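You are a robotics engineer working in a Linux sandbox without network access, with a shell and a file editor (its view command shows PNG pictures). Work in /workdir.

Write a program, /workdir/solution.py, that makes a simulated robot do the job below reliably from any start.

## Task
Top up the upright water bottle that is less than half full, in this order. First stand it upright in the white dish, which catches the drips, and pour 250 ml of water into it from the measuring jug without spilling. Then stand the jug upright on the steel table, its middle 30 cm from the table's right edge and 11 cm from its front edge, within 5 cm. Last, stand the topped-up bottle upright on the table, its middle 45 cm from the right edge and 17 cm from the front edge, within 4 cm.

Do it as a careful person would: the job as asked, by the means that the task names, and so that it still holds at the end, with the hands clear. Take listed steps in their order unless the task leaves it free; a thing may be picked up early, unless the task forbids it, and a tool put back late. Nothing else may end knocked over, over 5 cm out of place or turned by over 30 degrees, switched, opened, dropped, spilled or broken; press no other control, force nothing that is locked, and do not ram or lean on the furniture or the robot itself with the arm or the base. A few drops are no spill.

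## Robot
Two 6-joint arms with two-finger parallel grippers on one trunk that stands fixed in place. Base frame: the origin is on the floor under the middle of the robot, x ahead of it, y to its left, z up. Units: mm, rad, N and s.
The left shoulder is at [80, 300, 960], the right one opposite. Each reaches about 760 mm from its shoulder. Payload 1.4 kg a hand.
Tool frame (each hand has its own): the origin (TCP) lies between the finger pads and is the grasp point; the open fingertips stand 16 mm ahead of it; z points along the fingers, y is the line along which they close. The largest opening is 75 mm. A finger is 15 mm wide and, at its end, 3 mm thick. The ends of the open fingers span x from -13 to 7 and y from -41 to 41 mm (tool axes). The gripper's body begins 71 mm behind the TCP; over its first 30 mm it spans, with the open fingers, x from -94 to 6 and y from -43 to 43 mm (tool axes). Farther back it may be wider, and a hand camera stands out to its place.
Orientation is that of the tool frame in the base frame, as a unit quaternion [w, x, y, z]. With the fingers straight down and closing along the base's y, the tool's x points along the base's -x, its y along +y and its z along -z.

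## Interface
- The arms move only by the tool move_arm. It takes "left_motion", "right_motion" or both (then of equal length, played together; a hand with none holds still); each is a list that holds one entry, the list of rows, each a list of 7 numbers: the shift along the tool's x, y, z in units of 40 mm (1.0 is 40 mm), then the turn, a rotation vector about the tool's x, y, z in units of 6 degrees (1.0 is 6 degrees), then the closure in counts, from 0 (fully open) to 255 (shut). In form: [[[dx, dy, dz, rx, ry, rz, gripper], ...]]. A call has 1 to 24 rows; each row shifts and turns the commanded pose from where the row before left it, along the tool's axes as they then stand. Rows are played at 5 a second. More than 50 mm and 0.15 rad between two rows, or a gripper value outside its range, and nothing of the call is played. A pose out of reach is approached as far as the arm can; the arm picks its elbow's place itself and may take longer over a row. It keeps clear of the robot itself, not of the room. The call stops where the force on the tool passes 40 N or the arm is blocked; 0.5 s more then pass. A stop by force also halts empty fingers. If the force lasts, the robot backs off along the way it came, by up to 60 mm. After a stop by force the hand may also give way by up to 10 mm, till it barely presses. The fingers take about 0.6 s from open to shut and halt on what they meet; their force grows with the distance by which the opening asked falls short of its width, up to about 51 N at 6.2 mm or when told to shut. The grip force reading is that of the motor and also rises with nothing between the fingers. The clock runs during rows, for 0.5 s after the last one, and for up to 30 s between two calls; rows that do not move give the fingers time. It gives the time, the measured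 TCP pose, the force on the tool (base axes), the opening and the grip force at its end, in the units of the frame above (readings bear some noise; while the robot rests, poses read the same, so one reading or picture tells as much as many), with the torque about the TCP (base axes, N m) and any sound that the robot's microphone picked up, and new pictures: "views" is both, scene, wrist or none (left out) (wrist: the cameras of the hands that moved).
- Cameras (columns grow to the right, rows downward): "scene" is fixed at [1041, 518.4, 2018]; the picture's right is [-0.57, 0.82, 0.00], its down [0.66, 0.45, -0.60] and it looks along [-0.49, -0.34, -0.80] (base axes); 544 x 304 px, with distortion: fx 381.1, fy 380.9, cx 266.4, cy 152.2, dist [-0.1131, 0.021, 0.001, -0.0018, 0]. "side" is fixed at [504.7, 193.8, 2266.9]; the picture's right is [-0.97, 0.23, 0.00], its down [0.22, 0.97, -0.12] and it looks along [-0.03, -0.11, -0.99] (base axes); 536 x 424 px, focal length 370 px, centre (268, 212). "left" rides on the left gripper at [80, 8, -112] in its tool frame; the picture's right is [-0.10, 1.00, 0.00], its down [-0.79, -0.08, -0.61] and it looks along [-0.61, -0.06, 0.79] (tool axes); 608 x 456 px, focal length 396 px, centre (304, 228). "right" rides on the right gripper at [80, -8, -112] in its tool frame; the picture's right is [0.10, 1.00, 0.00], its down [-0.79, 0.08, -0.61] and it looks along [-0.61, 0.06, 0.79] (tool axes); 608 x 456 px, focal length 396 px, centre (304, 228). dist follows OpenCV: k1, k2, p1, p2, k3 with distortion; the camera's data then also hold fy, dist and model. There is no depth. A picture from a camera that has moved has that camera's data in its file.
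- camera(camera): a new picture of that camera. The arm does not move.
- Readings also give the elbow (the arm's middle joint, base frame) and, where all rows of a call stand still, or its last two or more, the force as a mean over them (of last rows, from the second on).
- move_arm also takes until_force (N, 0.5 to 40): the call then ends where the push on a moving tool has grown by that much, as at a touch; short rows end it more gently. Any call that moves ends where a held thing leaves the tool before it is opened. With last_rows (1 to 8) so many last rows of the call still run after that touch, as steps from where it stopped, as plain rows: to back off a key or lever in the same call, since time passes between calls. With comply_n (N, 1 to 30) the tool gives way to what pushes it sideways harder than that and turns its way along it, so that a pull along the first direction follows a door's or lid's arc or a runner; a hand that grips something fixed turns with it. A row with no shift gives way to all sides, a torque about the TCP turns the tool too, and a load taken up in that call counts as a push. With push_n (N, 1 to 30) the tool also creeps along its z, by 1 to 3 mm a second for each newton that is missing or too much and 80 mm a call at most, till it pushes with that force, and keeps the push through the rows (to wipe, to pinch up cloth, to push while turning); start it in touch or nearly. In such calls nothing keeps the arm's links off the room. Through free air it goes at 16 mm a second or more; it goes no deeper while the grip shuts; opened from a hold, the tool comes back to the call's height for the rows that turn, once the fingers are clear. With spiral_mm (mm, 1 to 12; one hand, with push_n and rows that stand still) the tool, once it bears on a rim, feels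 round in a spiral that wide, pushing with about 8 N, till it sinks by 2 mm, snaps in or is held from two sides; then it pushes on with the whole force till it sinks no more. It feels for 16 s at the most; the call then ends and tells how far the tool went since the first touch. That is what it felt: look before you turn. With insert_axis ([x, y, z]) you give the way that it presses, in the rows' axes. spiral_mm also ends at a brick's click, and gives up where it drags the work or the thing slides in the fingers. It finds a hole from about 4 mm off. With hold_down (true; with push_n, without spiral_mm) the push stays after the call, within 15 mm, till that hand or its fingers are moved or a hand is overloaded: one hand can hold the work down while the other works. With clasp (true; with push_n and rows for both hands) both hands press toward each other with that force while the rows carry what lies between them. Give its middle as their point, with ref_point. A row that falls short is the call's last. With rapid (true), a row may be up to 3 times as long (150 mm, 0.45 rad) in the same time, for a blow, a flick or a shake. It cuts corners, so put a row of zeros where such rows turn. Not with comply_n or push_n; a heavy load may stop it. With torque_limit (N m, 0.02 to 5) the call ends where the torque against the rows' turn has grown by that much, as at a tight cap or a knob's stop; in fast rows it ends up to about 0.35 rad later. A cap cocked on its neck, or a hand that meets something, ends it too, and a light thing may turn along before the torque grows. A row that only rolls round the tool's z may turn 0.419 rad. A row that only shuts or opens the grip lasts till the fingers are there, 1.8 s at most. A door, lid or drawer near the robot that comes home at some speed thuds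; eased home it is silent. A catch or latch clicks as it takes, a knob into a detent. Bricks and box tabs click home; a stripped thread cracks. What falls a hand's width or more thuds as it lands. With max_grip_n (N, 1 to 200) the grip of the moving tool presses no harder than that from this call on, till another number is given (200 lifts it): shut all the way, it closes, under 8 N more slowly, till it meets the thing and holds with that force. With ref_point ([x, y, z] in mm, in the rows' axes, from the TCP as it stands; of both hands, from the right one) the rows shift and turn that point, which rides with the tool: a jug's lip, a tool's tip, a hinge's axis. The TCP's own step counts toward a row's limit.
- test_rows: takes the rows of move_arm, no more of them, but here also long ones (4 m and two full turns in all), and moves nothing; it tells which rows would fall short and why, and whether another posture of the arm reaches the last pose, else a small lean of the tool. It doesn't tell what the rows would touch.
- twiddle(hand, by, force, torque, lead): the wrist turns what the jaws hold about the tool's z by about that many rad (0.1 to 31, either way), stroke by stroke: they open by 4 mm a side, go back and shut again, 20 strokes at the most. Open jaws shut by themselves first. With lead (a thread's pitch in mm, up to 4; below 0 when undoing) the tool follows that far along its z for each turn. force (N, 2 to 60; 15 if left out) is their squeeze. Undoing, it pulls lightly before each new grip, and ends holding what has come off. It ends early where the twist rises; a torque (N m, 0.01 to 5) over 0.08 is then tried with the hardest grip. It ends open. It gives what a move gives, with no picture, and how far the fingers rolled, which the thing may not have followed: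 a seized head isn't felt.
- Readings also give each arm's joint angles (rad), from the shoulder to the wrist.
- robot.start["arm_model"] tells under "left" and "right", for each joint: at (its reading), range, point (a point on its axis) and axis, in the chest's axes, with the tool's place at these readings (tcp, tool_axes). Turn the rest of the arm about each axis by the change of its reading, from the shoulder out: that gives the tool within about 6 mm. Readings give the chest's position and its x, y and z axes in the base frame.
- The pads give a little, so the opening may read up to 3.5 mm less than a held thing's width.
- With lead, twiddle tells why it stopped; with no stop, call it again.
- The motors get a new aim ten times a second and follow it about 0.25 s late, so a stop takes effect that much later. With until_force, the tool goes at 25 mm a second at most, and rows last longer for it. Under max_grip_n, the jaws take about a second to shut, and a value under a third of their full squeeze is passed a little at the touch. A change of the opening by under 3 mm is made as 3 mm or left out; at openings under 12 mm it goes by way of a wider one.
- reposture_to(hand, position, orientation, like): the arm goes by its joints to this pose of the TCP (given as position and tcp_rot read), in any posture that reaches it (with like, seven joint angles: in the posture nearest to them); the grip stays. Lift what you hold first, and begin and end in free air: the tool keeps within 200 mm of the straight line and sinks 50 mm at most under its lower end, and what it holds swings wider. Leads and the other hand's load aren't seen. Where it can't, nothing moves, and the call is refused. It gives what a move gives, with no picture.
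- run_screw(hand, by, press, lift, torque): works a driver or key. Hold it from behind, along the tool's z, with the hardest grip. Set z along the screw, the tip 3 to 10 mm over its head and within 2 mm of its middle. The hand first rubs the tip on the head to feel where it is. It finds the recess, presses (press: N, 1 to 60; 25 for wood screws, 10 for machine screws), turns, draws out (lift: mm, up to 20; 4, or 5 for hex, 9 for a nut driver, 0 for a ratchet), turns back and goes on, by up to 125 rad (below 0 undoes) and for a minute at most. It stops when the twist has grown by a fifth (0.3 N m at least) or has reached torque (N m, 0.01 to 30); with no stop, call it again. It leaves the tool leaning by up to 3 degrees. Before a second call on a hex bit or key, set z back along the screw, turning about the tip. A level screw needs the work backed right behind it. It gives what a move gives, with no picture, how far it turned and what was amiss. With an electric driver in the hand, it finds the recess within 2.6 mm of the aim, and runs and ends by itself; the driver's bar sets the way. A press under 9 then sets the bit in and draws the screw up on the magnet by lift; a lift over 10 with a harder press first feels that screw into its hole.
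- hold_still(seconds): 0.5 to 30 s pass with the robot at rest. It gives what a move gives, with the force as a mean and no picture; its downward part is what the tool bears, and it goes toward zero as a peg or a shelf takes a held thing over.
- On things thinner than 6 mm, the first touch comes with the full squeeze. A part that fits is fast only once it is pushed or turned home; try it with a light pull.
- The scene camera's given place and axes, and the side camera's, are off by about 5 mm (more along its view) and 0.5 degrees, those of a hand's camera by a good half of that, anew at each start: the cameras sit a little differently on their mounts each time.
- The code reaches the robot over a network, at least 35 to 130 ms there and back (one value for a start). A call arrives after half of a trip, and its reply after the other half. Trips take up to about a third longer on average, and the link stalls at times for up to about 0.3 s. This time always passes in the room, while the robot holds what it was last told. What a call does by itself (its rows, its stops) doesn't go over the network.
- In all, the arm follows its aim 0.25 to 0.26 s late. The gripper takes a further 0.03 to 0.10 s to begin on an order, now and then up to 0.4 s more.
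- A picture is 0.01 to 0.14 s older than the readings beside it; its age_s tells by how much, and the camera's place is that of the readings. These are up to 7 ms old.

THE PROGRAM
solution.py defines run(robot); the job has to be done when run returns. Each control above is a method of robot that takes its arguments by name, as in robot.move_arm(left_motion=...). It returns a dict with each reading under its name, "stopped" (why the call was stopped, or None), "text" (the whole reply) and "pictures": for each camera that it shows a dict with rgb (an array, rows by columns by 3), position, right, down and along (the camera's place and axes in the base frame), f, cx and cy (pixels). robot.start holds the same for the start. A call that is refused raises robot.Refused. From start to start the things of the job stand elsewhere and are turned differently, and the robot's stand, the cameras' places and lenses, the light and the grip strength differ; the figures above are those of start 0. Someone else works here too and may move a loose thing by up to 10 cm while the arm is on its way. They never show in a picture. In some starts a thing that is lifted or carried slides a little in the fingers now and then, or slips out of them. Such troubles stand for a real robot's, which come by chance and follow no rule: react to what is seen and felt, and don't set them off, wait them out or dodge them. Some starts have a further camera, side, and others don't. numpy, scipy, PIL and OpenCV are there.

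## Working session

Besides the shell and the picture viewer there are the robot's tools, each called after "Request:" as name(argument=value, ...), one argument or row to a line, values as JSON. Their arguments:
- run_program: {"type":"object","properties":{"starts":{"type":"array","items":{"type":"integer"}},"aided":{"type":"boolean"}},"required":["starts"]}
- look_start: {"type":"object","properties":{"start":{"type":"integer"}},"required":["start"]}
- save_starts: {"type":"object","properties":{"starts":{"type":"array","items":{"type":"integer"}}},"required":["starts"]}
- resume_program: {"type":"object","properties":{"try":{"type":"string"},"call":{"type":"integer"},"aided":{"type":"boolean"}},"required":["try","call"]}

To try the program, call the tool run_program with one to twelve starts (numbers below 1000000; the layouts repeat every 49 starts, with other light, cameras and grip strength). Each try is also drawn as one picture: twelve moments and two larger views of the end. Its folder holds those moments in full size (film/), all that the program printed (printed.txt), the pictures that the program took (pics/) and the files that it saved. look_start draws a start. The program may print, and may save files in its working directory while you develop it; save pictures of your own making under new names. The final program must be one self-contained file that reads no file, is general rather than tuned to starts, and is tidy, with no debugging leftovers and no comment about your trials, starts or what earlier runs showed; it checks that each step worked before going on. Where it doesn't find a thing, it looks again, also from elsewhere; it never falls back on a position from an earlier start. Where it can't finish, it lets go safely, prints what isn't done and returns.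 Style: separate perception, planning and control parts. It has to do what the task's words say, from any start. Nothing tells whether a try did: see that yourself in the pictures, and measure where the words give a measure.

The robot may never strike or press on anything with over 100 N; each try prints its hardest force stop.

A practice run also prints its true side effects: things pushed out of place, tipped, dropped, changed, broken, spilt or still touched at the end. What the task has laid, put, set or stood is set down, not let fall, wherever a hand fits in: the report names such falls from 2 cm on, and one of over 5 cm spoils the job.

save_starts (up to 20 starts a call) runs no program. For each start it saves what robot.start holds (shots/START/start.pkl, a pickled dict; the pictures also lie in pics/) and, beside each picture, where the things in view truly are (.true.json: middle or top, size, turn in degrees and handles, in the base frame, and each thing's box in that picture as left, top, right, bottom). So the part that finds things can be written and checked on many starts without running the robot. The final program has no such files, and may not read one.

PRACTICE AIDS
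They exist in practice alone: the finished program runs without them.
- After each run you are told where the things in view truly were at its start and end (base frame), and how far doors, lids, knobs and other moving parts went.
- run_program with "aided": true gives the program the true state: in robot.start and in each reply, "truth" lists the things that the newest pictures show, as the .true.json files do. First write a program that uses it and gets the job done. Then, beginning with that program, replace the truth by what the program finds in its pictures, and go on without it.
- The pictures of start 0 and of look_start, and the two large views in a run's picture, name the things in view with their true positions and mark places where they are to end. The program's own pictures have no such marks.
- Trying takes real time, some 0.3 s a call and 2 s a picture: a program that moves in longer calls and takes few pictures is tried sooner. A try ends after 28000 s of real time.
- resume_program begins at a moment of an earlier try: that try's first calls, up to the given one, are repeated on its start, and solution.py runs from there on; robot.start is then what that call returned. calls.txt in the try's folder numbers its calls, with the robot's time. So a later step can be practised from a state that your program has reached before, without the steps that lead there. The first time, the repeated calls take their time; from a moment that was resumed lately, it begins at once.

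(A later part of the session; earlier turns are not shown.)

```bash
cd /workdir; cat src/30_edges.py src/50_world.py
```

```text
# ======================================================================================
# Perception: pictures, and the fit of a shape's contours to their edges
# ======================================================================================

# The own gripper in the left hand's picture, wide open and shut (the right one is mirrored).
FINGERS_OPEN = np.array([
    [(197, 188), (158, 238), (36, 350), (25, 378), (100, 456), (207, 456), (208, 205)],
    [(403, 170), (447, 218), (557, 303), (603, 380), (560, 456), (432, 456), (397, 200)]])
FINGERS_SHUT = np.array([
    [(299, 178), (275, 228), (197, 335), (186, 362), (170, 456), (315, 456), (305, 195)],
    [(305, 178), (335, 226), (418, 318), (440, 372), (520, 456), (315, 456), (300, 195)]])
RACK = np.array([(110, 424), (305, 418), (305, 366), (590, 348), (560, 456), (110, 456)])
RACK_SHUT = np.array([(90, 412), (175, 378), (450, 356), (525, 395), (525, 456), (90, 456)])


class Picture:
    """One camera picture with its lens, the pixels not hidden by the hand, and its edges."""

    def __init__(self, name, data, opening=75.0):
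        self.name = name
        self.frame = pose(data["position"], nearest_rotation(
            np.c_[data["right"], data["down"], data["along"]]))
        self.focal = np.array([data["f"], data.get("fy", data["f"])])
        self.centre = np.array([data["cx"], data["cy"]]) - 0.5
        self.distortion = data.get("dist")
        self.rgb = np.asarray(data["rgb"])
        self.log = np.log(cv2.GaussianBlur(self.rgb.astype(np.float32), (0, 0), 0.8) + 20)
        self.clear = self._clear_pixels(opening)
        self._maps = {}

    def _clear_pixels(self, opening):
        hidden = np.zeros(self.rgb.shape[:2], np.uint8)
        if self.name in HANDS:
            share = np.clip(opening / 75, 0, 1)
            parts = [*(FINGERS_OPEN * share + FINGERS_SHUT * (1 - share)),
                     RACK * share + RACK_SHUT * (1 - share)]
            for part in parts:
                cv2.fillPoly(hidden, [np.int32(part * np.array(hidden.shape[::-1]) / (608, 456))], 1)
            hidden = np.ascontiguousarray(hidden[:, ::-1]) if self.name == "right" else hidden
            hidden = cv2.dilate(hidden, cv2.getStructuringElement(cv2.MORPH_ELLIPSE, (27, 27)))
        hidden[:3], hidden[-3:], hidden[:, :3], hidden[:, -3:] = 1, 1, 1, 1
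        return hidden == 0

    def pixels(self, points):
        """Where points, given in the camera's frame, show."""
        xy = points[..., :2] / np.maximum(points[..., 2:], 1.0)
        if self.distortion is not None:
            k1, k2, p1, p2, k3 = self.distortion
            x, y = xy[..., 0], xy[..., 1]
            r2 = np.minimum(x * x + y * y, 1.5)
            scale = 1 + r2 * (k1 + r2 * (k2 + r2 * k3))
            xy = np.stack([x * scale + 2 * p1 * x * y + p2 * (r2 + 2 * x * x),
                           y * scale + 2 * p2 * x * y + p1 * (r2 + 2 * y * y)], -1)
        return xy * self.focal + self.centre

    def lookup(self, image, pixels):
        """The nearest pixel's value; the border's for what lies outside."""
        rows, columns = self.clear.shape
        return image[..., np.clip(np.rint(pixels[..., 1]), 0, rows - 1).astype(int),
                     np.clip(np.rint(pixels[..., 0]), 0, columns - 1).astype(int)]

    def sees(self, points):
        return (points[..., 2] > 30) & self.lookup(self.clear, self.pixels(points))

    def depth_in_view(self, points):
        """How many pixels the points show inside the clear part of the picture (below 0 outside)."""
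        if "depth" not in self._maps:
            inner, outer = (cv2.distanceTransform(np.uint8(mask), cv2.DIST_L2, 3) for mask in (self.clear, ~self.clear))
            self._maps["depth"] = inner - outer
        pixels = self.pixels(points)
        beyond = norm(pixels - np.clip(pixels, 0, self.clear.shape[::-1]))
        return np.maximum(self.lookup(self._maps["depth"], pixels) - beyond, -1000) - 1000 * (points[..., 2] < 30)

    def sample(self, pixels):
        """Log colours at sub-pixel places (an array of rows by columns by 2)."""
        pixels = np.ascontiguousarray(np.clip(pixels, -9999, 9999), np.float32)
        return cv2.remap(self.log, pixels, None, cv2.INTER_LINEAR, borderMode=cv2.BORDER_REPLICATE)

    def strength(self, kinds, pixels, normals, offsets):
        """Evidence (0 to 1) for each contour point at each offset along its outward normal."""
        along = normals[:, ::-1] * (1, -1)
        line = pixels[:, None] + offsets[:, None] * normals[:, None]

        def band(across):
            places = line + across * normals[:, None]
            return [self.sample(places + side * along[:, None]) for side in (-2, 0, 2)]

        def mean(across):
            return sum(band(across)) / 3

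        before, middle, after = band(0)
        middle = (before + middle + after) / 3
        return edge_evidence(kinds[:, None], mean(-1) - mean(1), (after - before) / 2,
                             middle - mean(-2.5), middle - mean(2.5))

    def coarse_map(self, kind, sector):
        """Evidence near each pixel for a contour whose normal lies in one of 16 sectors."""
        sector %= 16 if kind in (BRIGHT, BLUE) else 8
        if (kind, sector) not in self._maps:
            normal = heading(sector * np.pi / 8)[:2]
            along = normal[::-1] * (1, -1)

            def moved(image, by):
                return cv2.warpAffine(image, np.c_[np.eye(2), -by], image.shape[1::-1],
                                      borderMode=cv2.BORDER_REPLICATE)

            before, after = moved(self.log, -2 * along), moved(self.log, 2 * along)
            mean = (before + self.log + after) / 3
            sides = [mean - moved(mean, side * normal) for side in (-2.5, 2.5)] if kind == RIDGE else [0, 0]
            evidence = edge_evidence(kind, moved(mean, -normal) - moved(mean, normal),
                                     (after - before) / 2, *sides)
            evidence = cv2.GaussianBlur(cv2.dilate(evidence, np.ones((3, 3))), (0, 0), 1.2)
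            evidence -= 0.7 * cv2.blur(evidence, (21, 21))
            self._maps[kind, sector] = np.where(self.clear, evidence, 0.04).astype(np.float16)
        return self._maps[kind, sector]


def edge_evidence(kinds, fall, drift, over_inside, over_outside):
    """Rates colour changes across (fall) and along (drift) a contour, by the contour's kind."""
    def size(change):
        return np.sqrt(np.einsum("...c,...c->...", change, change) / 3)

    def light(change):
        return (change[..., 0] + change[..., 1] + change[..., 2]) / 3

    rules = {
        EDGE: lambda: size(fall) / 0.05,
        BRIGHT: lambda: light(fall) / 0.10,
        BLUE: lambda: np.maximum(fall[..., 2] - fall[..., 0], 0) / 0.14 + size(fall) / 0.16,
        RIDGE: lambda: np.minimum(light(over_inside), light(over_outside)) / 0.035,
    }
    value = sum((kinds == kind) * rules[kind]() for kind in np.unique(kinds).tolist())
    value = np.maximum(value - size(drift) / 0.12, 0).astype(np.float32)
    return value / (1 + value)


class Outline:
    """The visible contour points of a shape in a picture, and how they move with its pose."""

    def __init__(self, picture, shape, frame, blockers=()):
        """frame is the shape's pose in the camera's frame; blockers are (solid, pose) there."""
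        points, normals, kinds = shape.contours(origin(inverse(frame)))
        seen = apply(frame, points)
        keep = picture.sees(seen)
        for solid, its_frame in blockers:
            back = inverse(its_frame)
            keep &= ~solid.covers(origin(back), apply(back, seen), margin=3)
        self.share = keep.mean() if len(keep) else 0.0
        points, self.kinds, seen = points[keep], kinds[keep], seen[keep]
        self.pixels = picture.pixels(seen)
        self.normals = unit((normals[keep] @ frame[:3, :3].T)[:, :2])
        axes = np.broadcast_to(np.eye(3), (len(seen), 3, 3))
        motion = np.concatenate([axes, np.cross(axes, points[:, None])], 1) @ frame[:3, :3].T
        steps = np.array([0.1, 0.1, 0.1, 1e-3, 1e-3, 1e-3])[:, None]
        self.flow = (picture.pixels(seen[:, None] + motion * steps) - self.pixels[:, None]) / steps

    def coarse_scores(self, picture, steps):
        """How well the contours meet edges after each of these small steps of the pose."""
        pixels = self.pixels + np.einsum("hk,nkc->hnc", steps, self.flow)
        sectors = np.rint(np.arctan2(self.normals[:, 1], self.normals[:, 0]) * 8 / np.pi).astype(int) % 16
        total = np.zeros(len(steps))
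        for kind, sector in set(zip(self.kinds.tolist(), sectors.tolist())):
            group = (self.kinds == kind) & (sectors == sector)
            total += picture.lookup(picture.coarse_map(kind, sector), pixels[:, group]).sum(1, dtype=float)
        return total / max(len(self.pixels), 1)

    def matches(self, picture, reach):
        """For each point: the offset (pixels) to the best edge within reach, and its evidence."""
        offsets = np.arange(-reach - 0.5, reach + 0.6, 0.5)
        evidence = picture.strength(self.kinds, self.pixels, self.normals, offsets)
        inner = evidence[:, 1:-1]
        peaks = inner * (inner >= evidence[:, :-2]) * (inner >= evidence[:, 2:])
        best = 1 + np.argmax(peaks * np.exp(-0.5 * (offsets[1:-1] / reach) ** 2), 1)
        low, top, high = (evidence[np.arange(len(best)), best + k] for k in (-1, 0, 1))
        fine = np.clip(0.25 * (high - low) / np.maximum(2 * top - low - high, 1e-6), -0.25, 0.25)
        return offsets[best] + fine, peaks[np.arange(len(best)), best - 1]


Fit = namedtuple("Fit", "frame information pull score share surprise")
Fit.__doc__ = """A shape's fitted pose in the camera's frame. information and pull are the normal
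equations of the edges alone, for a step from that pose; share tells how much of the contours is
in view, and surprise how many standard deviations the pose lies off the expected one."""


def refine_fit(picture, shape, expected, spread, step, blockers=(), reaches=(4, 3, 2, 1.5, 1.5)):
    """Draws a shape's contours onto the nearest edges, beginning a step off the expected pose."""
    prior = np.linalg.inv(spread)
    for reach in reaches:
        outline = Outline(picture, shape, nudged(expected, step), blockers)
        if len(outline.pixels) < 12:
            return None
        offsets, evidence = outline.matches(picture, reach)
        rows = np.einsum("nkc,nc->nk", outline.flow, outline.normals)
        change = np.zeros(6)
        for _ in range(4):
            closeness = 1 / (1 + ((offsets - rows @ change) / (0.5 * reach)) ** 2) ** 2
            weights = evidence ** 2 * closeness * min(1.0, 100 / len(rows)) / 0.8 ** 2
            information = rows.T @ (rows * weights[:, None])
            pull = rows.T @ (weights * (offsets + rows @ step))
            change = np.linalg.solve(information + prior, pull) - step
        step = step + change
    beside = picture.strength(outline.kinds, outline.pixels, outline.normals, np.array([-8., -5., 5., 8.]))
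    score = np.mean(evidence * np.sqrt(closeness)) - 0.7 * np.mean(beside)
    return Fit(nudged(expected, step), information, pull - information @ step, score, outline.share,
               np.sqrt(step @ prior @ step))


def fit_shape(picture, shape, expected, spread, blockers=(), tries=4):
    """The best fit of a shape near its expected pose (with covariance spread), or None."""
    outline = Outline(picture, shape, expected, blockers)
    if len(outline.pixels) < 12:
        return None
    rng = np.random.default_rng(0)
    root = np.linalg.cholesky(spread)
    gain = np.einsum("nkc,kj->jnc", outline.flow, root).reshape(6, -1) / np.sqrt(len(outline.pixels))
    axes, sizes, _ = np.linalg.svd(gain, full_matrices=False)
    root = root @ axes

    def rate(draws):
        return outline.coarse_scores(picture, draws @ root.T) - 0.004 * (draws ** 2).sum(-1)

    draws = np.r_[np.zeros((1, 6)), rng.normal(size=(int(np.clip(np.prod(1 + sizes[:3]) * 3, 100, 5000)), 6))]
    draws[:, :3] *= 1.3
    scores, seeds = rate(draws), []
    for _ in range(tries):
        best = draws[np.argmax(scores)]
        scores[norm((draws - best) * sizes) < 6] = -9
        for width in (3.0, 2.0, 1.5, 1.0):
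            near = best + np.r_[np.zeros((1, 6)), rng.normal(size=(80, 6)) * np.minimum(width / (sizes + 1e-9), 0.7)]
            best = near[np.argmax(rate(near))]
        if all(norm((best - seed) * sizes) > 1.5 for seed in seeds):
            seeds.append(best)
        if scores.max() == -9:
            break
    fits = [refine_fit(picture, shape, expected, spread, root @ seed, blockers) for seed in seeds]
    return max(filter(None, fits), key=lambda fit: fit.score - 0.004 * fit.surprise ** 2, default=None)


def scan(picture, shape, plane, low, high, blockers, count):
    """The likeliest poses (in the camera's frame) of a shape that stands on a part of a plane."""
    tile, found = 60, []
    offsets = lattice(np.arange(-30, 30, 4), np.arange(-30, 30, 4), (-8, 0, 8))
    for middle in lattice(*(np.arange(low[k] + tile / 2, high[k] + tile / 2, tile) for k in (0, 1))):
        if picture.sees(apply(plane, middle + shape.skin)).mean() < 0.4:
            continue
        outline = Outline(picture, shape, plane @ pose(middle), blockers)
        scores = outline.coarse_scores(picture, np.c_[offsets, 0 * offsets]) * np.sqrt(outline.share)
        found.append((scores.max(), middle + offsets[np.argmax(scores)]))
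    spots = []
    for _, spot in sorted(found, key=lambda entry: -entry[0]):
        if all(apart(spot, other) > 20 for other in spots):
            spots.append(spot)
    return [plane @ pose(spot) for spot in spots[:count]]


def likeliest_yaws(picture, shape, frame, blockers, count):
    """The poses, turned about the frame's z, at which the shape meets the edges best."""
    frames = frame @ standing((0, 0, 0), rad(np.arange(0, 360, 12)))
    steps = np.c_[np.zeros((9, 5)), rad(np.arange(-6, 7, 1.5))]
    scores = np.array([Outline(picture, shape, turned, blockers).coarse_scores(picture, steps) for turned in frames])
    best = scores.max(1)
    peaks = best * (best >= np.roll(best, 1)) * (best >= np.roll(best, -1))
    return [nudged(frames[k], steps[np.argmax(scores[k])]) for k in np.argsort(-peaks)[:count]]


# ======================================================================================
# Perception: one estimate of the things' poses and of the errors of both arms
# ======================================================================================

TABLE_HEIGHT = 890.0


def variances(shift, turn):
    """The covariance of a pose from its standard deviations in mm and degrees."""
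    return np.diag(np.r_[np.broadcast_to(shift, 3), rad(np.broadcast_to(turn, 3))] ** 2)


class Limb:
    """One arm: its readings, its load, and the errors of its base, joints, play and camera mount."""
    BASE, JOINTS, PLAY, MOUNT = (slice(k, k + 6) for k in range(0, 24, 6))
    PLAY_SPREAD = variances(2, 0.4)
    SPREAD = block_diag(variances(5, 0.5), np.diag(rad([0.8, 1, 1, 1.8, 2.5, 2.5]) ** 2), PLAY_SPREAD,
                        variances(2.5, 0.4))
    WRIST_DROOP, UNREAD_SAG = rad(3.2), 0.1
    FINGER_BALLS = np.array([(0, 2, 7, 9), (-6, 5, -14, 16), (-20, 4, -46, 28)])  # x, y, z, radius
    HAND_BALLS = np.array([(-44, 0, -100, 58), (83, 0, -121, 30), (35, 0, -120, 30), (-43, 0, -165, 45)])

    def __init__(self, hand, start, block):
        self.hand, self.block = hand, block
        chest = pose(start["chest position"], nearest_rotation(np.transpose(start["chest axes"])))
        self.chain = Chain(start["arm_model"][hand], chest)
        self.shoulder = self.chain.points[0]
        self.error = np.zeros(24)
        self.error[self.JOINTS][3] = self.WRIST_DROOP
        self.weight, self.centre = 0.0, np.zeros(3)
        self.read(start)
        self.lens = Picture(hand, start["pictures"][hand])
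        self.mount = inverse(self.chain.forward(self.posture)[0]) @ self.lens.frame

    def read(self, reply):
        self.posture = np.array(reply[self.hand + "_joint angles"])[Chain.JOINTS]
        self.opening = reply[self.hand + "_gripper_width"]

    def _part(self, which):
        return nudged(np.eye(4), self.error[which])

    def _base(self):
        return pose(self.shoulder) @ self._part(self.BASE) @ pose(-self.shoulder)

    def _offsets(self, posture):
        sag = self.weight * self.chain.sag(posture, self.centre) if self.weight else 0
        return self.error[self.JOINTS] - self.UNREAD_SAG * sag

    def _forward(self, posture):
        posture = self.posture if posture is None else posture
        tool, points, axes = self.chain.forward(posture + self._offsets(posture))
        return self._base() @ tool @ self._part(self.PLAY), points, axes

    def tool(self, posture=None):
        """Where the tool truly is at a read posture, by default the present one."""
        return self._forward(posture)[0]

    def camera(self, posture=None):
        return self.tool(posture) @ self.mount @ self._part(self.MOUNT)

    def solve(self, tools):
        """The postures that have to be read for these true tool poses, and their misses."""
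        postures, misses = self.chain.solve(inverse(self._base()) @ tools @ inverse(self._part(self.PLAY)))
        return postures - self._offsets(postures), misses

    def balls(self, posture=None, opening=None):
        """Balls that enclose the hand and the arm."""
        tool, points, _ = self._forward(posture)
        finger = self.FINGER_BALLS + (0, (self.opening if opening is None else opening) / 2, 0, 0)
        hand = np.r_[finger, finger * (1, -1, 1, 1), self.HAND_BALLS]
        elbow, wrist = points[..., 2, :], points[..., 3, :]
        arm = [wrist + (elbow - wrist) * share for share in (0, 0.33, 0.67, 1)]
        return Balls(np.concatenate([apply(tool, hand[:, :3]), np.stack(arm, -2)], -2), np.r_[hand[:, 3], [48] * 4])

    def effects(self, on_camera):
        """How each error moves the tool, or the camera, along the room's axes."""
        tool, points, axes = self._forward(None)
        return np.c_[adjoint(pose(self.shoulder)), np.c_[np.cross(points, axes), axes].T, adjoint(tool),
                     adjoint(self.camera()) * on_camera]


class Thing:
    """A thing's frame is given in the room, or in the tool of the limb that holds it."""

    def __init__(self, name, shape, block):
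        self.name, self.shape, self.block = name, shape, block
        self.frame, self.holder, self.found = np.eye(4), None, False

    @property
    def pose(self):
        return self.holder.tool() @ self.frame if self.holder else self.frame

    @property
    def spot(self):
        return origin(self.pose)


class World:
    """An extended Kalman filter over the errors of the limbs and the poses of the things."""

    def __init__(self, start):
        self.limbs = {hand: Limb(hand, start, slice(24 * k, 24 * k + 24)) for k, hand in enumerate(HANDS)}
        self.table, self.dish, self.bottle, self.jug = (
            Thing(name, shape, slice(48 + 6 * k, 54 + 6 * k))
            for k, (name, shape) in enumerate([("table", None), ("dish", DISH), ("bottle", BOTTLE), ("jug", JUG)]))
        self.loose = [self.dish, self.bottle, self.jug]
        self.spread = block_diag(Limb.SPREAD, Limb.SPREAD, np.eye(24))
        self.place(self.table, pose((475, -530, TABLE_HEIGHT)), variances((80, 80, 0.2), (0.02, 0.02, 0.1)))
        self.table.found = False

    def other(self, limb):
        return next(other for other in self.limbs.values() if other is not limb)

    def held_by(self, limb):
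        return next((thing for thing in self.loose if thing.holder is limb), None)

    def read(self, reply):
        """Takes new readings. As an arm moves, its play changes and its load may shift."""
        for limb in self.limbs.values():
            before = limb.posture
            limb.read(reply)
            kept = np.exp(-norm(limb.posture - before) / 0.7)
            play = np.arange(len(self.spread))[limb.block][Limb.PLAY]
            limb.error[Limb.PLAY] *= kept
            self.spread[play] *= kept
            self.spread[:, play] *= kept
            self.spread[np.ix_(play, play)] += (1 - kept ** 2) * Limb.PLAY_SPREAD
            if self.held_by(limb):
                self.loosen(self.held_by(limb), (1 - kept) * variances(1.5, 1.5))

    def loosen(self, thing, spread):
        self.spread[thing.block, thing.block] += spread

    def place(self, thing, frame, spread, holder=None):
        """Sets a thing's pose anew, with no ties to the other estimates."""
        thing.frame, thing.holder, thing.found = frame, holder, True
        self.spread[thing.block], self.spread[:, thing.block] = 0, 0
        self.loosen(thing, spread)

    def stand(self, thing, spot, yaw, deviation):
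        """Notes that a thing stands near this spot: on the table, or the bottle in the dish."""
        height = TABLE_HEIGHT + (DISH.FLOOR[2] if thing is self.bottle and self.over_dish(spot) else 0)
        self.place(thing, standing((spot[0], spot[1], height), yaw), variances(
            (deviation, deviation, 0.7), (0.3, 0.3, 0.5 if thing.shape.ROUND else min(deviation, 15))))

    def over_dish(self, spot):
        return self.dish.found and apart(spot, self.dish.spot) < DISH.SLACK + 12

    def expectation(self, limb, thing):
        """The thing's pose in the limb's camera, and how each error changes it."""
        effects = np.zeros((6, len(self.spread)))
        effects[:, limb.block] -= limb.effects(on_camera=True)
        if thing.holder:
            effects[:, thing.holder.block] += thing.holder.effects(on_camera=False)
        effects = adjoint(inverse(thing.pose)) @ effects
        effects[:, thing.block] = np.eye(6)
        return inverse(limb.camera()) @ thing.pose, effects

    def forecast(self, limb, thing):
        """The thing's pose in the limb's camera, with its covariance."""
        frame, effects = self.expectation(limb, thing)
        return frame, effects @ self.spread @ effects.T + self._fit_spread(thing, frame)

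    def _fit_spread(self, thing, frame):
        """The errors that all of a fit's points have in common."""
        spread = variances(0.5, 0.1 if thing is self.table else 0.5)
        if thing is not self.table:
            sight = origin(inverse(frame)) * 0.006
            spread[:3, :3] += np.outer(sight, sight)
        return spread

    def absorb(self, limb, thing, fit):
        total = np.zeros(len(self.spread))
        for _ in range(3):
            frame, effects = self.expectation(limb, thing)
            spread = effects @ self.spread @ effects.T + self._fit_spread(thing, frame)
            gain = self.spread @ effects.T @ np.linalg.inv(np.eye(6) + fit.information @ spread)
            change = gain @ (fit.pull + fit.information @ (step_between(frame, fit.frame) + effects @ total)) - total
            total += change
            for each in self.limbs.values():
                each.error += change[each.block]
            for each in [self.table, *self.loose]:
                each.frame = nudged(each.frame, change[each.block])
        self.spread -= gain @ fit.information @ effects @ self.spread
        self.spread = (self.spread + self.spread.T) / 2
```

```bash
cd /workdir; cat src/55_lookout.py src/60_plan.py
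```

```text
WORK_LOW, WORK_HIGH = np.array([10.0, 70.0, 0.0]), np.array([310.0, 850.0, 0.0])  # from the table's corner


def rating(fit):
    return fit.score * min(fit.share / 0.6, 1) ** 0.5 if fit else -1


class Lookout:
    """Brings the world up to date with pictures from the hand cameras."""
    FAIR = {"dish": 0.25, "bottle": 0.2, "jug": 0.18}  # ratings of a fit that is believed
    SURE = {"dish": 0.38, "bottle": 0.3, "jug": 0.3}  # and of one that needs no search for a better
    NUDGE = 130.0  # how far from its place a thing is sought again

    def __init__(self, robot, world):
        self.robot, self.world = robot, world

    def picture(self, limb):
        return Picture(limb.hand, self.robot.camera(camera=limb.hand)["pictures"][limb.hand], limb.opening)

    def blockers(self, limb, thing):
        world, back = self.world, inverse(limb.camera())
        opaque = [other for other in (world.dish, world.bottle) if other.found and other is not thing]
        return [(world.other(limb).balls(), back)] + [(other.shape, back @ other.pose) for other in opaque]

    def in_view(self, limb, picture, thing):
        return picture.sees(apply(inverse(limb.camera()) @ thing.pose, thing.shape.skin)).mean()

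    def track(self, limb, picture, thing, quick=False):
        """Refines a thing's pose where it is expected. Tells whether it was seen there."""
        fit = self._fit_in_place(limb, picture, thing, quick)
        if rating(fit) > self.FAIR[thing.name]:
            self.world.absorb(limb, thing, fit)
        return rating(fit) > self.FAIR[thing.name]

    def locate(self, limb, picture, thing):
        """Like track, but also finds a thing that is new, has been moved or has slid in the fingers."""
        world = self.world
        if thing.found and self.in_view(limb, picture, thing) < 0.3:
            return False
        fit = self._fit_in_place(limb, picture, thing) if thing.found else None
        if rating(fit) < self.SURE[thing.name] or not (thing.shape.ROUND or thing.holder):
            other = self._fit_slid(limb, picture, thing) if thing.holder else self._search(limb, picture, thing)
            if rating(other) > max(rating(fit) + 0.04, self.FAIR[thing.name] + 0.03):
                fit = other
                self._restart(limb, thing, fit)
        if rating(fit) > self.FAIR[thing.name]:
            world.absorb(limb, thing, fit)
        return rating(fit) > self.FAIR[thing.name]

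    def _fit_in_place(self, limb, picture, thing, quick=False):
        frame, spread = self.world.forecast(limb, thing)
        blockers = self.blockers(limb, thing)
        if quick:
            return refine_fit(picture, thing.shape, frame, spread, np.zeros(6), blockers)
        return fit_shape(picture, thing.shape, frame, spread, blockers, tries=3)

    def _slide(self, thing):
        """The covariance of a held thing's slide, which turns it about the fingers."""
        lever = adjoint(inverse(thing.frame))
        return lever @ variances((6, 1, 6), (3, 7, 5)) @ lever.T

    def _fit_slid(self, limb, picture, thing):
        frame, spread = self.world.forecast(limb, thing)
        return fit_shape(picture, thing.shape, frame, spread + self._slide(thing), self.blockers(limb, thing), tries=5)

    def _search(self, limb, picture, thing):
        world, blockers = self.world, self.blockers(limb, thing)
        low, high = world.table.spot + WORK_LOW, world.table.spot + WORK_HIGH
        if thing.found:
            low, high = np.maximum(low, thing.spot - self.NUDGE), np.minimum(high, thing.spot + self.NUDGE)
        shape = BARE_JUG if thing is world.jug else thing.shape
        plane = inverse(limb.camera()) @ pose(UP * TABLE_HEIGHT)
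        turn = np.degrees(np.sqrt(np.linalg.eigvalsh(world.forecast(limb, world.table)[1][3:, 3:]).max()))
        fits = []
        for frame in scan(picture, shape, plane, low, high, blockers, 4):
            spread = variances(3, (turn, turn, 0.1))
            spread[:3, :3] += np.outer(*[origin(inverse(frame)) * 0.02] * 2)
            fits.append(fit_shape(picture, shape, frame, spread, blockers, tries=2))
        fit = max(fits, key=rating, default=None)
        if fit and thing is world.jug:
            fit = max((fit_shape(picture, JUG, frame, variances(2, (1, 1, 4)), blockers, tries=1)
                       for frame in likeliest_yaws(picture, JUG, fit.frame, blockers, 3)), key=rating)
        return fit

    def _restart(self, limb, thing, fit):
        """Lets go of the earlier estimate of a thing's pose."""
        if thing.holder:
            self.world.loosen(thing, self._slide(thing))
        else:
            frame = limb.camera() @ fit.frame
            self.world.stand(thing, origin(frame), yaw_of(frame), 40)


# ======================================================================================
# Planning: clearances, views, routes, grips and places
# ======================================================================================

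LIFT = {"bottle": 62.0, "jug": 35.0}

Grip = namedtuple("Grip", "frame stand_off opening force widths")
Grip.__doc__ = """The tool's poses in the thing's frame, the opening to come with, the squeeze, and the
range of openings that tell of a good hold."""


def unease(value, comfort):
    """0 where the value is comfortable, 1 where it is nil, and more below that."""
    return np.maximum(1 - value / comfort, 0) ** 2


def best_posture(cost, draws, width, size):
    """A search by random draws that close in on the best ones."""
    rng = np.random.default_rng(0)
    for spread in np.geomspace(width, width / 5, 7):
        best = draws[np.argsort(cost(draws))[:size // 12]]
        parents = np.repeat(best, 12, 0)
        strides = rng.normal(size=(len(parents), 1)) * 0.3 * (rng.permutation(parents) - parents)
        draws = np.r_[best, parents + strides + rng.normal(size=parents.shape) * spread]
    return draws[np.argmin(cost(draws))]


class Room:
    """What one limb and its load have to keep clear of."""
    FURNITURE = np.array([  # boxes from the table's corner
        [(0, -600, -900), (900, 1400, 0)],  # the table
        [(-30, -600, 0), (900, -10, 60)], [(100, -600, 0), (900, 70, 900)],  # the pump and its post
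        [(285, 480, 0), (900, 1400, 130)], [(340, 370, 0), (900, 1400, 130)],  # the heap of bottles
        [(395, 0, 0), (900, 1400, 280)]])
    UNSEEN = np.array([[(-70, -60, 0), (400, 950, 240)]])
    TRUNK = np.array([[(-120, -370, 0), (130, 370, 1000)], [(-60, -60, 0), (60, 60, 2000)]])

    def __init__(self, world, limb, without=(), places=(), postures=None, wary=False):
        """places are (thing, pose) pairs to come, postures those that the other limb will take.
        A wary room keeps the hand above all that may stand on the table."""
        self.limb, other = limb, world.other(limb)
        boxes = np.r_[self.FURNITURE, self.UNSEEN] if wary else self.FURNITURE
        self.boxes = np.r_[boxes + world.table.spot, self.TRUNK]
        things = [(thing, thing.pose) for thing in world.loose
                  if thing.found and thing not in without and thing.holder is not limb]
        self.solids = [(thing.shape, inverse(frame)) for thing, frame in things + list(places)]
        postures = other.posture[None] if postures is None else postures
        balls = other.balls(postures)
        self.arm = Balls(balls.centres.reshape(-1, 3), np.tile(balls.radii, len(postures)))

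    def distance(self, points, table=True):
        boxes = self.boxes if table else self.boxes[1:]
        each = points[..., None, :]
        gaps = [box_distance(np.maximum(boxes[:, 0] - each, each - boxes[:, 1])).min(-1)]
        gaps += [shape.distance(apply(back, points)) for shape, back in self.solids]
        if len(self.arm.radii):
            gaps.append((pair_distances(points, self.arm.centres) - self.arm.radii).min(-1))
        return np.min(gaps, 0)

    def clearance(self, postures, opening=75.0, table=True):
        balls = self.limb.balls(postures, opening)
        return (self.distance(balls.centres, table) - balls.radii).min(-1)

    def load_clearance(self, thing, frames):
        return self.distance(apply(frames, thing.shape.skin), table=False).min(-1)

    def strain(self, tools, opening, weight=0.0, centre=np.zeros(3)):
        """0 for tool poses that are easily reached and free, 1 or more for those that can't be used.
        The grips are high enough to clear the table."""
        chain = self.limb.chain
        postures, misses = self.limb.solve(tools)
        margin = np.minimum(chain.margin(postures), chain.margin(postures + weight * chain.sag(postures, centre)))
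        gaps = self.clearance(postures, opening, table=False)
        return np.minimum(misses / 2 + unease(margin, 0.2) + unease(gaps, 25), 10)


def pair_distances(points, others):
    return np.sqrt(np.maximum(norm(points)[..., None] ** 2 + norm(others) ** 2 - 2 * points @ others.T, 0))


NOWHERE = np.zeros((0, 6))


class Scout:
    """Plans where an empty hand goes to look, and by which route."""

    def __init__(self, world):
        self.world = world

    def view(self, room, sights, liking=None, shunned=()):
        """A posture from which the sets of points show large, unhidden and against the bare table.
        liking rates the camera's place; shunned are places that were of no use."""
        limb = room.limb

        def cost(postures):
            cameras = limb.camera(postures)
            eyes = origin(cameras)
            total = (3 * unease(room.clearance(postures), 70) + unease(limb.chain.margin(postures), 0.15)
                     + 0.1 * norm(postures - limb.posture))
            total += sum(self._sight_cost(room, cameras, points) for points in sights) / len(sights)
            total += sum(2 * unease(norm(eyes - eye), 200) for eye in shunned)
            return total + (liking(eyes) if liking else 0)

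        best = best_posture(cost, self._aimed_postures(limb, np.concatenate(sights).mean(0)), 0.06, 360)
        return limb.posture if cost(limb.posture[None])[0] < cost(best[None])[0] + 0.15 else best

    @staticmethod
    def _aimed_postures(limb, target):
        """Random postures that have the target in the clear part of the picture."""
        rng = np.random.default_rng(0)
        azimuths, dips, rolls, distances, offsets = rng.uniform(
            (-1.6, 0.1, -2.1, 260, 0.1), (1.6, 1.4, 2.1, 560, 0.45), (2500, 5)).T
        sights = tool_pose(target, bearing(target - limb.shoulder) + azimuths, dips)
        cameras = (sights @ standing(np.outer(-distances, UP), rolls + np.pi / 2)
                   @ pose(axes=rotation(np.outer(offsets, (-1, 0, 0)))))
        postures, misses = limb.chain.solve(cameras @ inverse(limb.mount))
        return np.r_[[limb.posture], postures[(misses < 30) & (limb.chain.margin(postures) > -0.15)]]

    def _sight_cost(self, room, cameras, points):
        points = points[::max(len(points) // 20, 1)]
        eyes = origin(cameras)[:, None]
        inside = room.limb.lens.depth_in_view(apply(inverse(cameras), points))
        hidden = np.clip(1 - inside / 25, 0, 1) + np.maximum(-inside, 0) / 500
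        blocked = np.clip(1 - room.arm.sight_gaps(eyes, points[::5]).min(-1) / 20, 0, 1)
        rays = points - eyes
        behind = points + rays * ((points[:, 2] - TABLE_HEIGHT) / np.maximum(-rays[..., 2], 1))[..., None]
        x, y, _ = np.moveaxis(behind - self.world.table.spot, -1, 0)
        cluttered = np.clip(np.maximum.reduce([(x - 280) / 150, -y / 300, -x / 600, (y - 1300) / 300]), 0, 1)
        distance = norm(rays.mean(1))
        return (4 * hidden.mean(1) + 2 * blocked.mean(1) + 0.8 * cluttered.mean(1)
                + distance / 400 + 4 * unease(distance, 260))

    def route(self, room, start, goal, opening):
        """Postures that lead to the goal, straight or by one stop, or None."""
        def clearances(vias, count):
            shares = np.linspace(0, 1, count)[:, None]
            vias = vias[:, None]
            return room.clearance(np.concatenate([start + (vias - start) * shares, vias + (goal - vias) * shares], 1),
                                  opening)

        def cost(vias):
            return (norm(vias - start) + norm(goal - vias) + 4 * unease(clearances(vias, 7), 50).sum(1)
                    + 10 * unease(room.limb.chain.margin(vias), 0.1))

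        via = (start + goal) / 2
        gaps = clearances(via[None], 25)[0]
        ends = min(gaps[0], gaps[-1])
        if gaps.min() < min(40, ends - 3):
            scatter = np.random.default_rng(0).normal(size=(250, 6)) * (0.3 + np.abs(goal - start) / 3)
            via = best_posture(cost, via + scatter, 0.15, 60)
            gaps = clearances(via[None], 25)[0]
        return np.array([via, goal]) if gaps.min() > min(12, ends - 5) else None


class Handler:
    """Plans how the things are gripped, carried and put."""
    NECK_HEIGHT, NECK_PITCHES, NECK_TURNS = 224.0, rad([15, 5, -5]), rad(np.arange(-60, 61, 10))
    BAR = np.array([-94.6, 0.0, 93.0])
    CENTRES = {"bottle": np.array([0.0, 0.0, 60.0]), "jug": np.array([0.0, 0.0, 45.0])}
    JUG_WEIGHT, POUR_TILTS = 7.0, rad([5, 30, 50, 70])

    def __init__(self, world):
        self.world = world
        self.pourer = world.limbs["right"]
        frame = self._pinch(self.BAR, np.pi, rad(2.2), 1, rad(14)) @ pose((0, 0, 10))
        self.handle_grip = Grip(frame, frame @ pose((0, 0, -85)), 42, 200, (6, 17))

    def _room(self, limb, *without):
        return Room(self.world, limb, without, postures=NOWHERE)

    def _held_strain(self, room, thing, frames, grips, weight):
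        return room.strain(frames @ grips, 25, weight, apply(inverse(grips), self.CENTRES[thing.name]))

    @staticmethod
    def _pinch(point, outward, slant, side, pitch):
        """A tool that closes across a slanted wall, coming along it from one side."""
        lean = pose(axes=rotation((0, slant, 0)))
        return standing(point, outward) @ lean @ tool_pose((0, 0, 0), side * np.pi / 2, pitch)

    # ----- the bottle

    def neck_grip(self, spots, weight):
        """The limb and the grip that best take the bottle to all these spots."""
        bottle, options = self.world.bottle, []
        for limb in self.world.limbs.values():
            room = self._room(limb, bottle)
            for pitch in self.NECK_PITCHES:
                tools = self._neck_tools(limb, bottle.spot, pitch)
                costs = (self._neck_costs(room, bottle.spot, tools, weight)
                         + room.strain(tools @ pose((0, 0, -80)), 75))
                cost = costs.min() + 0.3 * (self.NECK_PITCHES[0] - pitch) + sum(
                    self._neck_costs(room, spot, self._neck_tools(limb, spot, pitch), weight).min() for spot in spots)
                options.append((cost, limb, inverse(bottle.pose) @ tools[np.argmin(costs)]))
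        cost, limb, frame = min(options, key=lambda option: option[0])
        if cost > 4 * (len(spots) + 1):
            raise Setback("the bottle or its place is out of reach")
        return limb, Grip(frame, frame @ pose((0, 0, -80)), 75, 25, (18, 36))

    def _neck_tools(self, limb, spot, pitch):
        return tool_pose(spot + UP * self.NECK_HEIGHT, bearing(spot - limb.shoulder) + self.NECK_TURNS, pitch)

    def _neck_costs(self, room, spot, tools, weight):
        centres = apply(inverse(tools), spot + self.CENTRES["bottle"])
        azimuths = wrap(bearing(tools[:, :3, 2]) - bearing(spot - room.limb.shoulder))
        return (room.strain(tools, 75, weight, centres) + 0.2 * azimuths ** 2
                + 0.3 * room.strain(shifted(tools, UP * LIFT["bottle"]), 25, weight, centres))

    def bottle_pose(self, limb, grip, spot, weight):
        """The upright pose at the spot that suits the limb, given the tool's frame on the bottle."""
        turns = bearing(spot - limb.shoulder) + self.NECK_TURNS - bearing(grip[:3, 2])
        frames = standing(spot, turns)
        room = self._room(limb, self.world.bottle)
        costs = self._neck_costs(room, spot, frames @ grip, weight) + room.strain(frames @ grip @ pose((0, 0, -80)), 75)
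        return frames[np.argmin(costs)]

    def dish_spot(self, home):
        """Where the dish has to stand for pouring: where it is, or nearer to the pouring arm."""
        world, dish = self.world, self.world.dish.spot
        ways, turns = combinations(np.arange(20, 161, 15), rad([-50, -25, 0, 25, 50]))
        spots = np.r_[[dish], dish + ways[:, None] * heading(bearing(self.pourer.shoulder - dish) + turns)]
        edge = spots[:, 0] - world.table.spot[0]
        room = self._room(self.pourer, world.dish, world.bottle)
        costs = (self._pour_costs(spots + DISH.FLOOR)[1].min(1) + apart(spots, dish) / 400
                 + 0.15 * (apart(spots, dish) > 1) + 0.1 * (apart(spots, home) > DISH_LEEWAY - 10))
        costs[1:] += (2 * unease(edge - 40, 25) + unease(apart(spots, world.table.spot + JUG_GOAL) - 90, 70)
                      + 2 * unease(room.load_clearance(world.dish, pose(spots)), 25))[1:]
        return spots[np.argmin(costs)]

    def last_spots(self, home):
        """Where the dish and the bottle end: each within its leeway, and apart from one another."""
        world = self.world
        goal, dish = world.table.spot + BOTTLE_GOAL, world.dish.spot
        offsets = lattice(np.arange(-48, 49, 3), np.arange(-48, 49, 3))
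        dishes = np.r_[[dish], home + offsets[norm(offsets) < DISH_LEEWAY]]
        bottles = goal + offsets[norm(offsets) < BOTTLE_LEEWAY]
        reach = np.min([apart(bottles, limb.shoulder) for limb in world.limbs.values()], 0)
        jug_gap = JUG.distance(apply(inverse(world.jug.pose), bottles + UP * 100)) - 32
        bottle_costs = (2 * unease(BOTTLE_LEEWAY - apart(bottles, goal), 22) + apart(bottles, goal) / 200
                        + unease(730 - reach, 70) + unease(jug_gap, 25))
        dish_costs = (2 * unease(DISH_LEEWAY - apart(dishes, home), 16) + apart(dishes, dish) / 1000
                      + 0.12 * (apart(dishes, dish) > 1) + unease(dishes[:, 0] - world.table.spot[0] - 30, 20)
                      + unease(JUG.distance(apply(inverse(world.jug.pose), dishes + UP * 35)) - 61, 15))
        costs = dish_costs[:, None] + bottle_costs + unease(pair_distances(dishes, bottles) - 90, 18)
        best_dish, best_bottle = np.unravel_index(np.argmin(costs), costs.shape)
        return dishes[best_dish], bottles[best_bottle]

    # ----- the jug

    def handle_strain(self, frames):
        """How hard it is to lift the jug by its handle at these poses."""
        room, grip, jug = self._room(self.pourer, self.world.jug), self.handle_grip, self.world.jug
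        return np.maximum.reduce([
            room.strain(frames @ grip.stand_off, grip.opening), room.strain(frames @ grip.frame, grip.opening),
            self._held_strain(room, jug, shifted(frames, UP * LIFT["jug"]), grip.frame, self.JUG_WEIGHT)])

    def rim_stroke(self):
        """A pinch of the rim, and the pose to which it slides the jug so that the handle can be taken."""
        jug = self.world.jug
        room = self._room(self.pourer, jug)
        angles, sides, pitches = combinations(rad(np.r_[-135:-30:15, 45:150:15]), (-1, 1), rad([15, 25, 40, 55]))
        points = heading(angles) * 58 + np.outer(JUG.LIP[2] - 8 * np.tan(pitches), UP)
        grips = self._pinch(points, angles, JUG.SLANT, sides, pitches) @ pose((0, 0, 4))
        strains = np.maximum(room.strain(jug.pose @ grips, 42), room.strain(jug.pose @ shifted(grips, UP * 55), 42))
        strains += 0.4 * (pitches < rad(20))
        usable = np.argsort(strains)[:np.clip((strains < 0.7).sum(), 1, 36)]
        grips, strains = grips[usable], strains[usable]

        toward = unit((self.pourer.shoulder - jug.spot) * (1, 1, 0))
        shifts = np.r_[np.outer((0, 40, 80), toward), [(0, -50, 0), (0, 50, 0), (50, 0, 0)]]
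        picks, turns = combinations(np.arange(len(shifts)), rad(np.arange(-150, 151, 15)))
        shares = np.array([0.25, 0.5, 0.75, 1])
        paths = standing(jug.spot + shifts[picks, None] * shares[:, None], yaw_of(jug.pose) + np.outer(turns, shares))
        ends = paths[:, -1]
        left = self.handle_strain(ends)
        askew = np.abs(wrap(yaw_of(ends) - bearing(origin(ends) - self.pourer.shoulder) - np.pi / 2))
        edge = origin(ends)[:, 0] - self.world.table.spot[0]
        costs = (2 * np.minimum(left, 1) + askew * np.where(left > 0.5, 1, 0.15) + norm(shifts[picks]) / 200
                 + 0.05 * np.abs(turns) + 2 * unease(room.load_clearance(jug, paths).min(1), 15)
                 + 2 * unease(edge - min(40, edge[0] - 25), 25))
        totals = costs[:, None] + strains + 3 * self._held_strain(room, jug, ends[:, None], grips, 3.0)
        best = np.unravel_index(np.argsort(totals, None)[:80], totals.shape)
        paths, grips = paths[best[0]], grips[best[1]]
        tools = paths @ grips[:, None]
        strains = np.maximum(room.strain(tools, 10).max(1), room.strain(shifted(tools[:, -1], UP * 55), 42))
        pick = np.argmin(totals[best] + 3 * strains)
        if strains[pick] < 1 and norm(step_between(jug.pose, paths[pick, -1])) > 0.1:
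            return Grip(grips[pick], shifted(grips[pick], UP * 55), 42, 200, (0, 14)), paths[pick]
        raise Setback("the jug can't be turned to the hand")

    def jug_pose(self):
        """The pose at the jug's goal that suits the arm and leaves room for the bottle."""
        world, jug = self.world, self.world.jug
        goal = world.table.spot + JUG_GOAL
        xs, ys, turns = combinations((-25, 0, 25), (-30, -15, 0, 15), rad(np.arange(45, 150, 15)))
        frames = standing(goal + np.c_[xs, ys, 0 * xs], bearing(goal - self.pourer.shoulder) + turns)
        frames = frames @ pose(-JUG.MIDDLE)
        room = Room(world, self.pourer, [jug], [(world.bottle, pose(world.table.spot + BOTTLE_GOAL))], NOWHERE)
        costs = (self.handle_strain(frames) + unease(room.load_clearance(jug, frames), 45) + np.hypot(xs, ys) / 60
                 + 0.1 * np.abs(turns - np.pi / 2))
        return frames[np.argmin(costs)]

    @staticmethod
    def pouring_pose(mouth, azimuth, tilt, back=0.0):
        """The jug with its lip over the mouth (or so far back), as low as is safely clear of the bottle."""
        turn = rotation((0, tilt, 0))
        wall = (resampled(JUG.FRONT, 2)[0] - JUG.LIP) @ turn.T - (LIP_BEHIND, 0, 0)
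        radii, heights = BOTTLE.samples.T
        under = np.abs(wall[:, :1]) < radii + LIP_CLEARANCE / 2
        rise = np.where(under, heights - BOTTLE.MOUTH[2] - wall[:, 2:], 0).max() + LIP_CLEARANCE
        lip = mouth - (LIP_BEHIND + back) * heading(azimuth) + rise * UP
        return standing(lip, azimuth) @ pose(axes=turn) @ pose(-JUG.LIP)

    def _pour_costs(self, spots):
        azimuths = bearing(spots - self.pourer.shoulder)[:, None] + rad(np.arange(45, 101, 11))
        room = self._room(self.pourer, *self.world.loose)
        mouths = spots[:, None] + BOTTLE.MOUTH
        costs = [self._held_strain(room, self.world.jug, self.pouring_pose(mouths, azimuths, tilt),
                                   self.handle_grip.frame, self.JUG_WEIGHT - 2.5 * tilt) for tilt in self.POUR_TILTS]
        return azimuths, np.max(costs, 0)

    def pour_azimuth(self):
        """The direction in which the spout best points at the bottle, and the strain of that."""
        azimuths, costs = self._pour_costs(self.world.bottle.spot[None])
        best = np.argmin(costs[0] + 0.02 * np.abs(np.arange(costs.shape[1]) - 3))
        return azimuths[0, best], costs[0, best]

    # ----- either of them

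    def carry_route(self, thing, start, end):
        """Poses that take a held thing from start to end, by a detour where that is easier."""
        limb = thing.holder
        room, grip = Room(self.world, limb), inverse(thing.frame)
        middle = line_between(start, end, 2)[0]
        detours = lattice((-100, -50, 0, 50), (-120, -60, 0, 60), (0, 50))
        vias = shifted(middle, detours)
        paths = np.concatenate([line_between(start, vias, 5), line_between(vias, end, 5)], 1)
        gaps = room.load_clearance(thing, paths)
        strains = self._held_strain(room, thing, paths, grip, limb.weight)
        best = np.argmin((unease(gaps, 20) + strains).sum(1) + norm(detours) / 100)
        if gaps[best].min() < min(0, gaps[best, 0], gaps[best, -1]) - 3:
            raise Setback(f"there is no free way for the {thing.name}")
        return paths[best]


LIP_BEHIND, LIP_CLEARANCE = 3.5, 8.0
```

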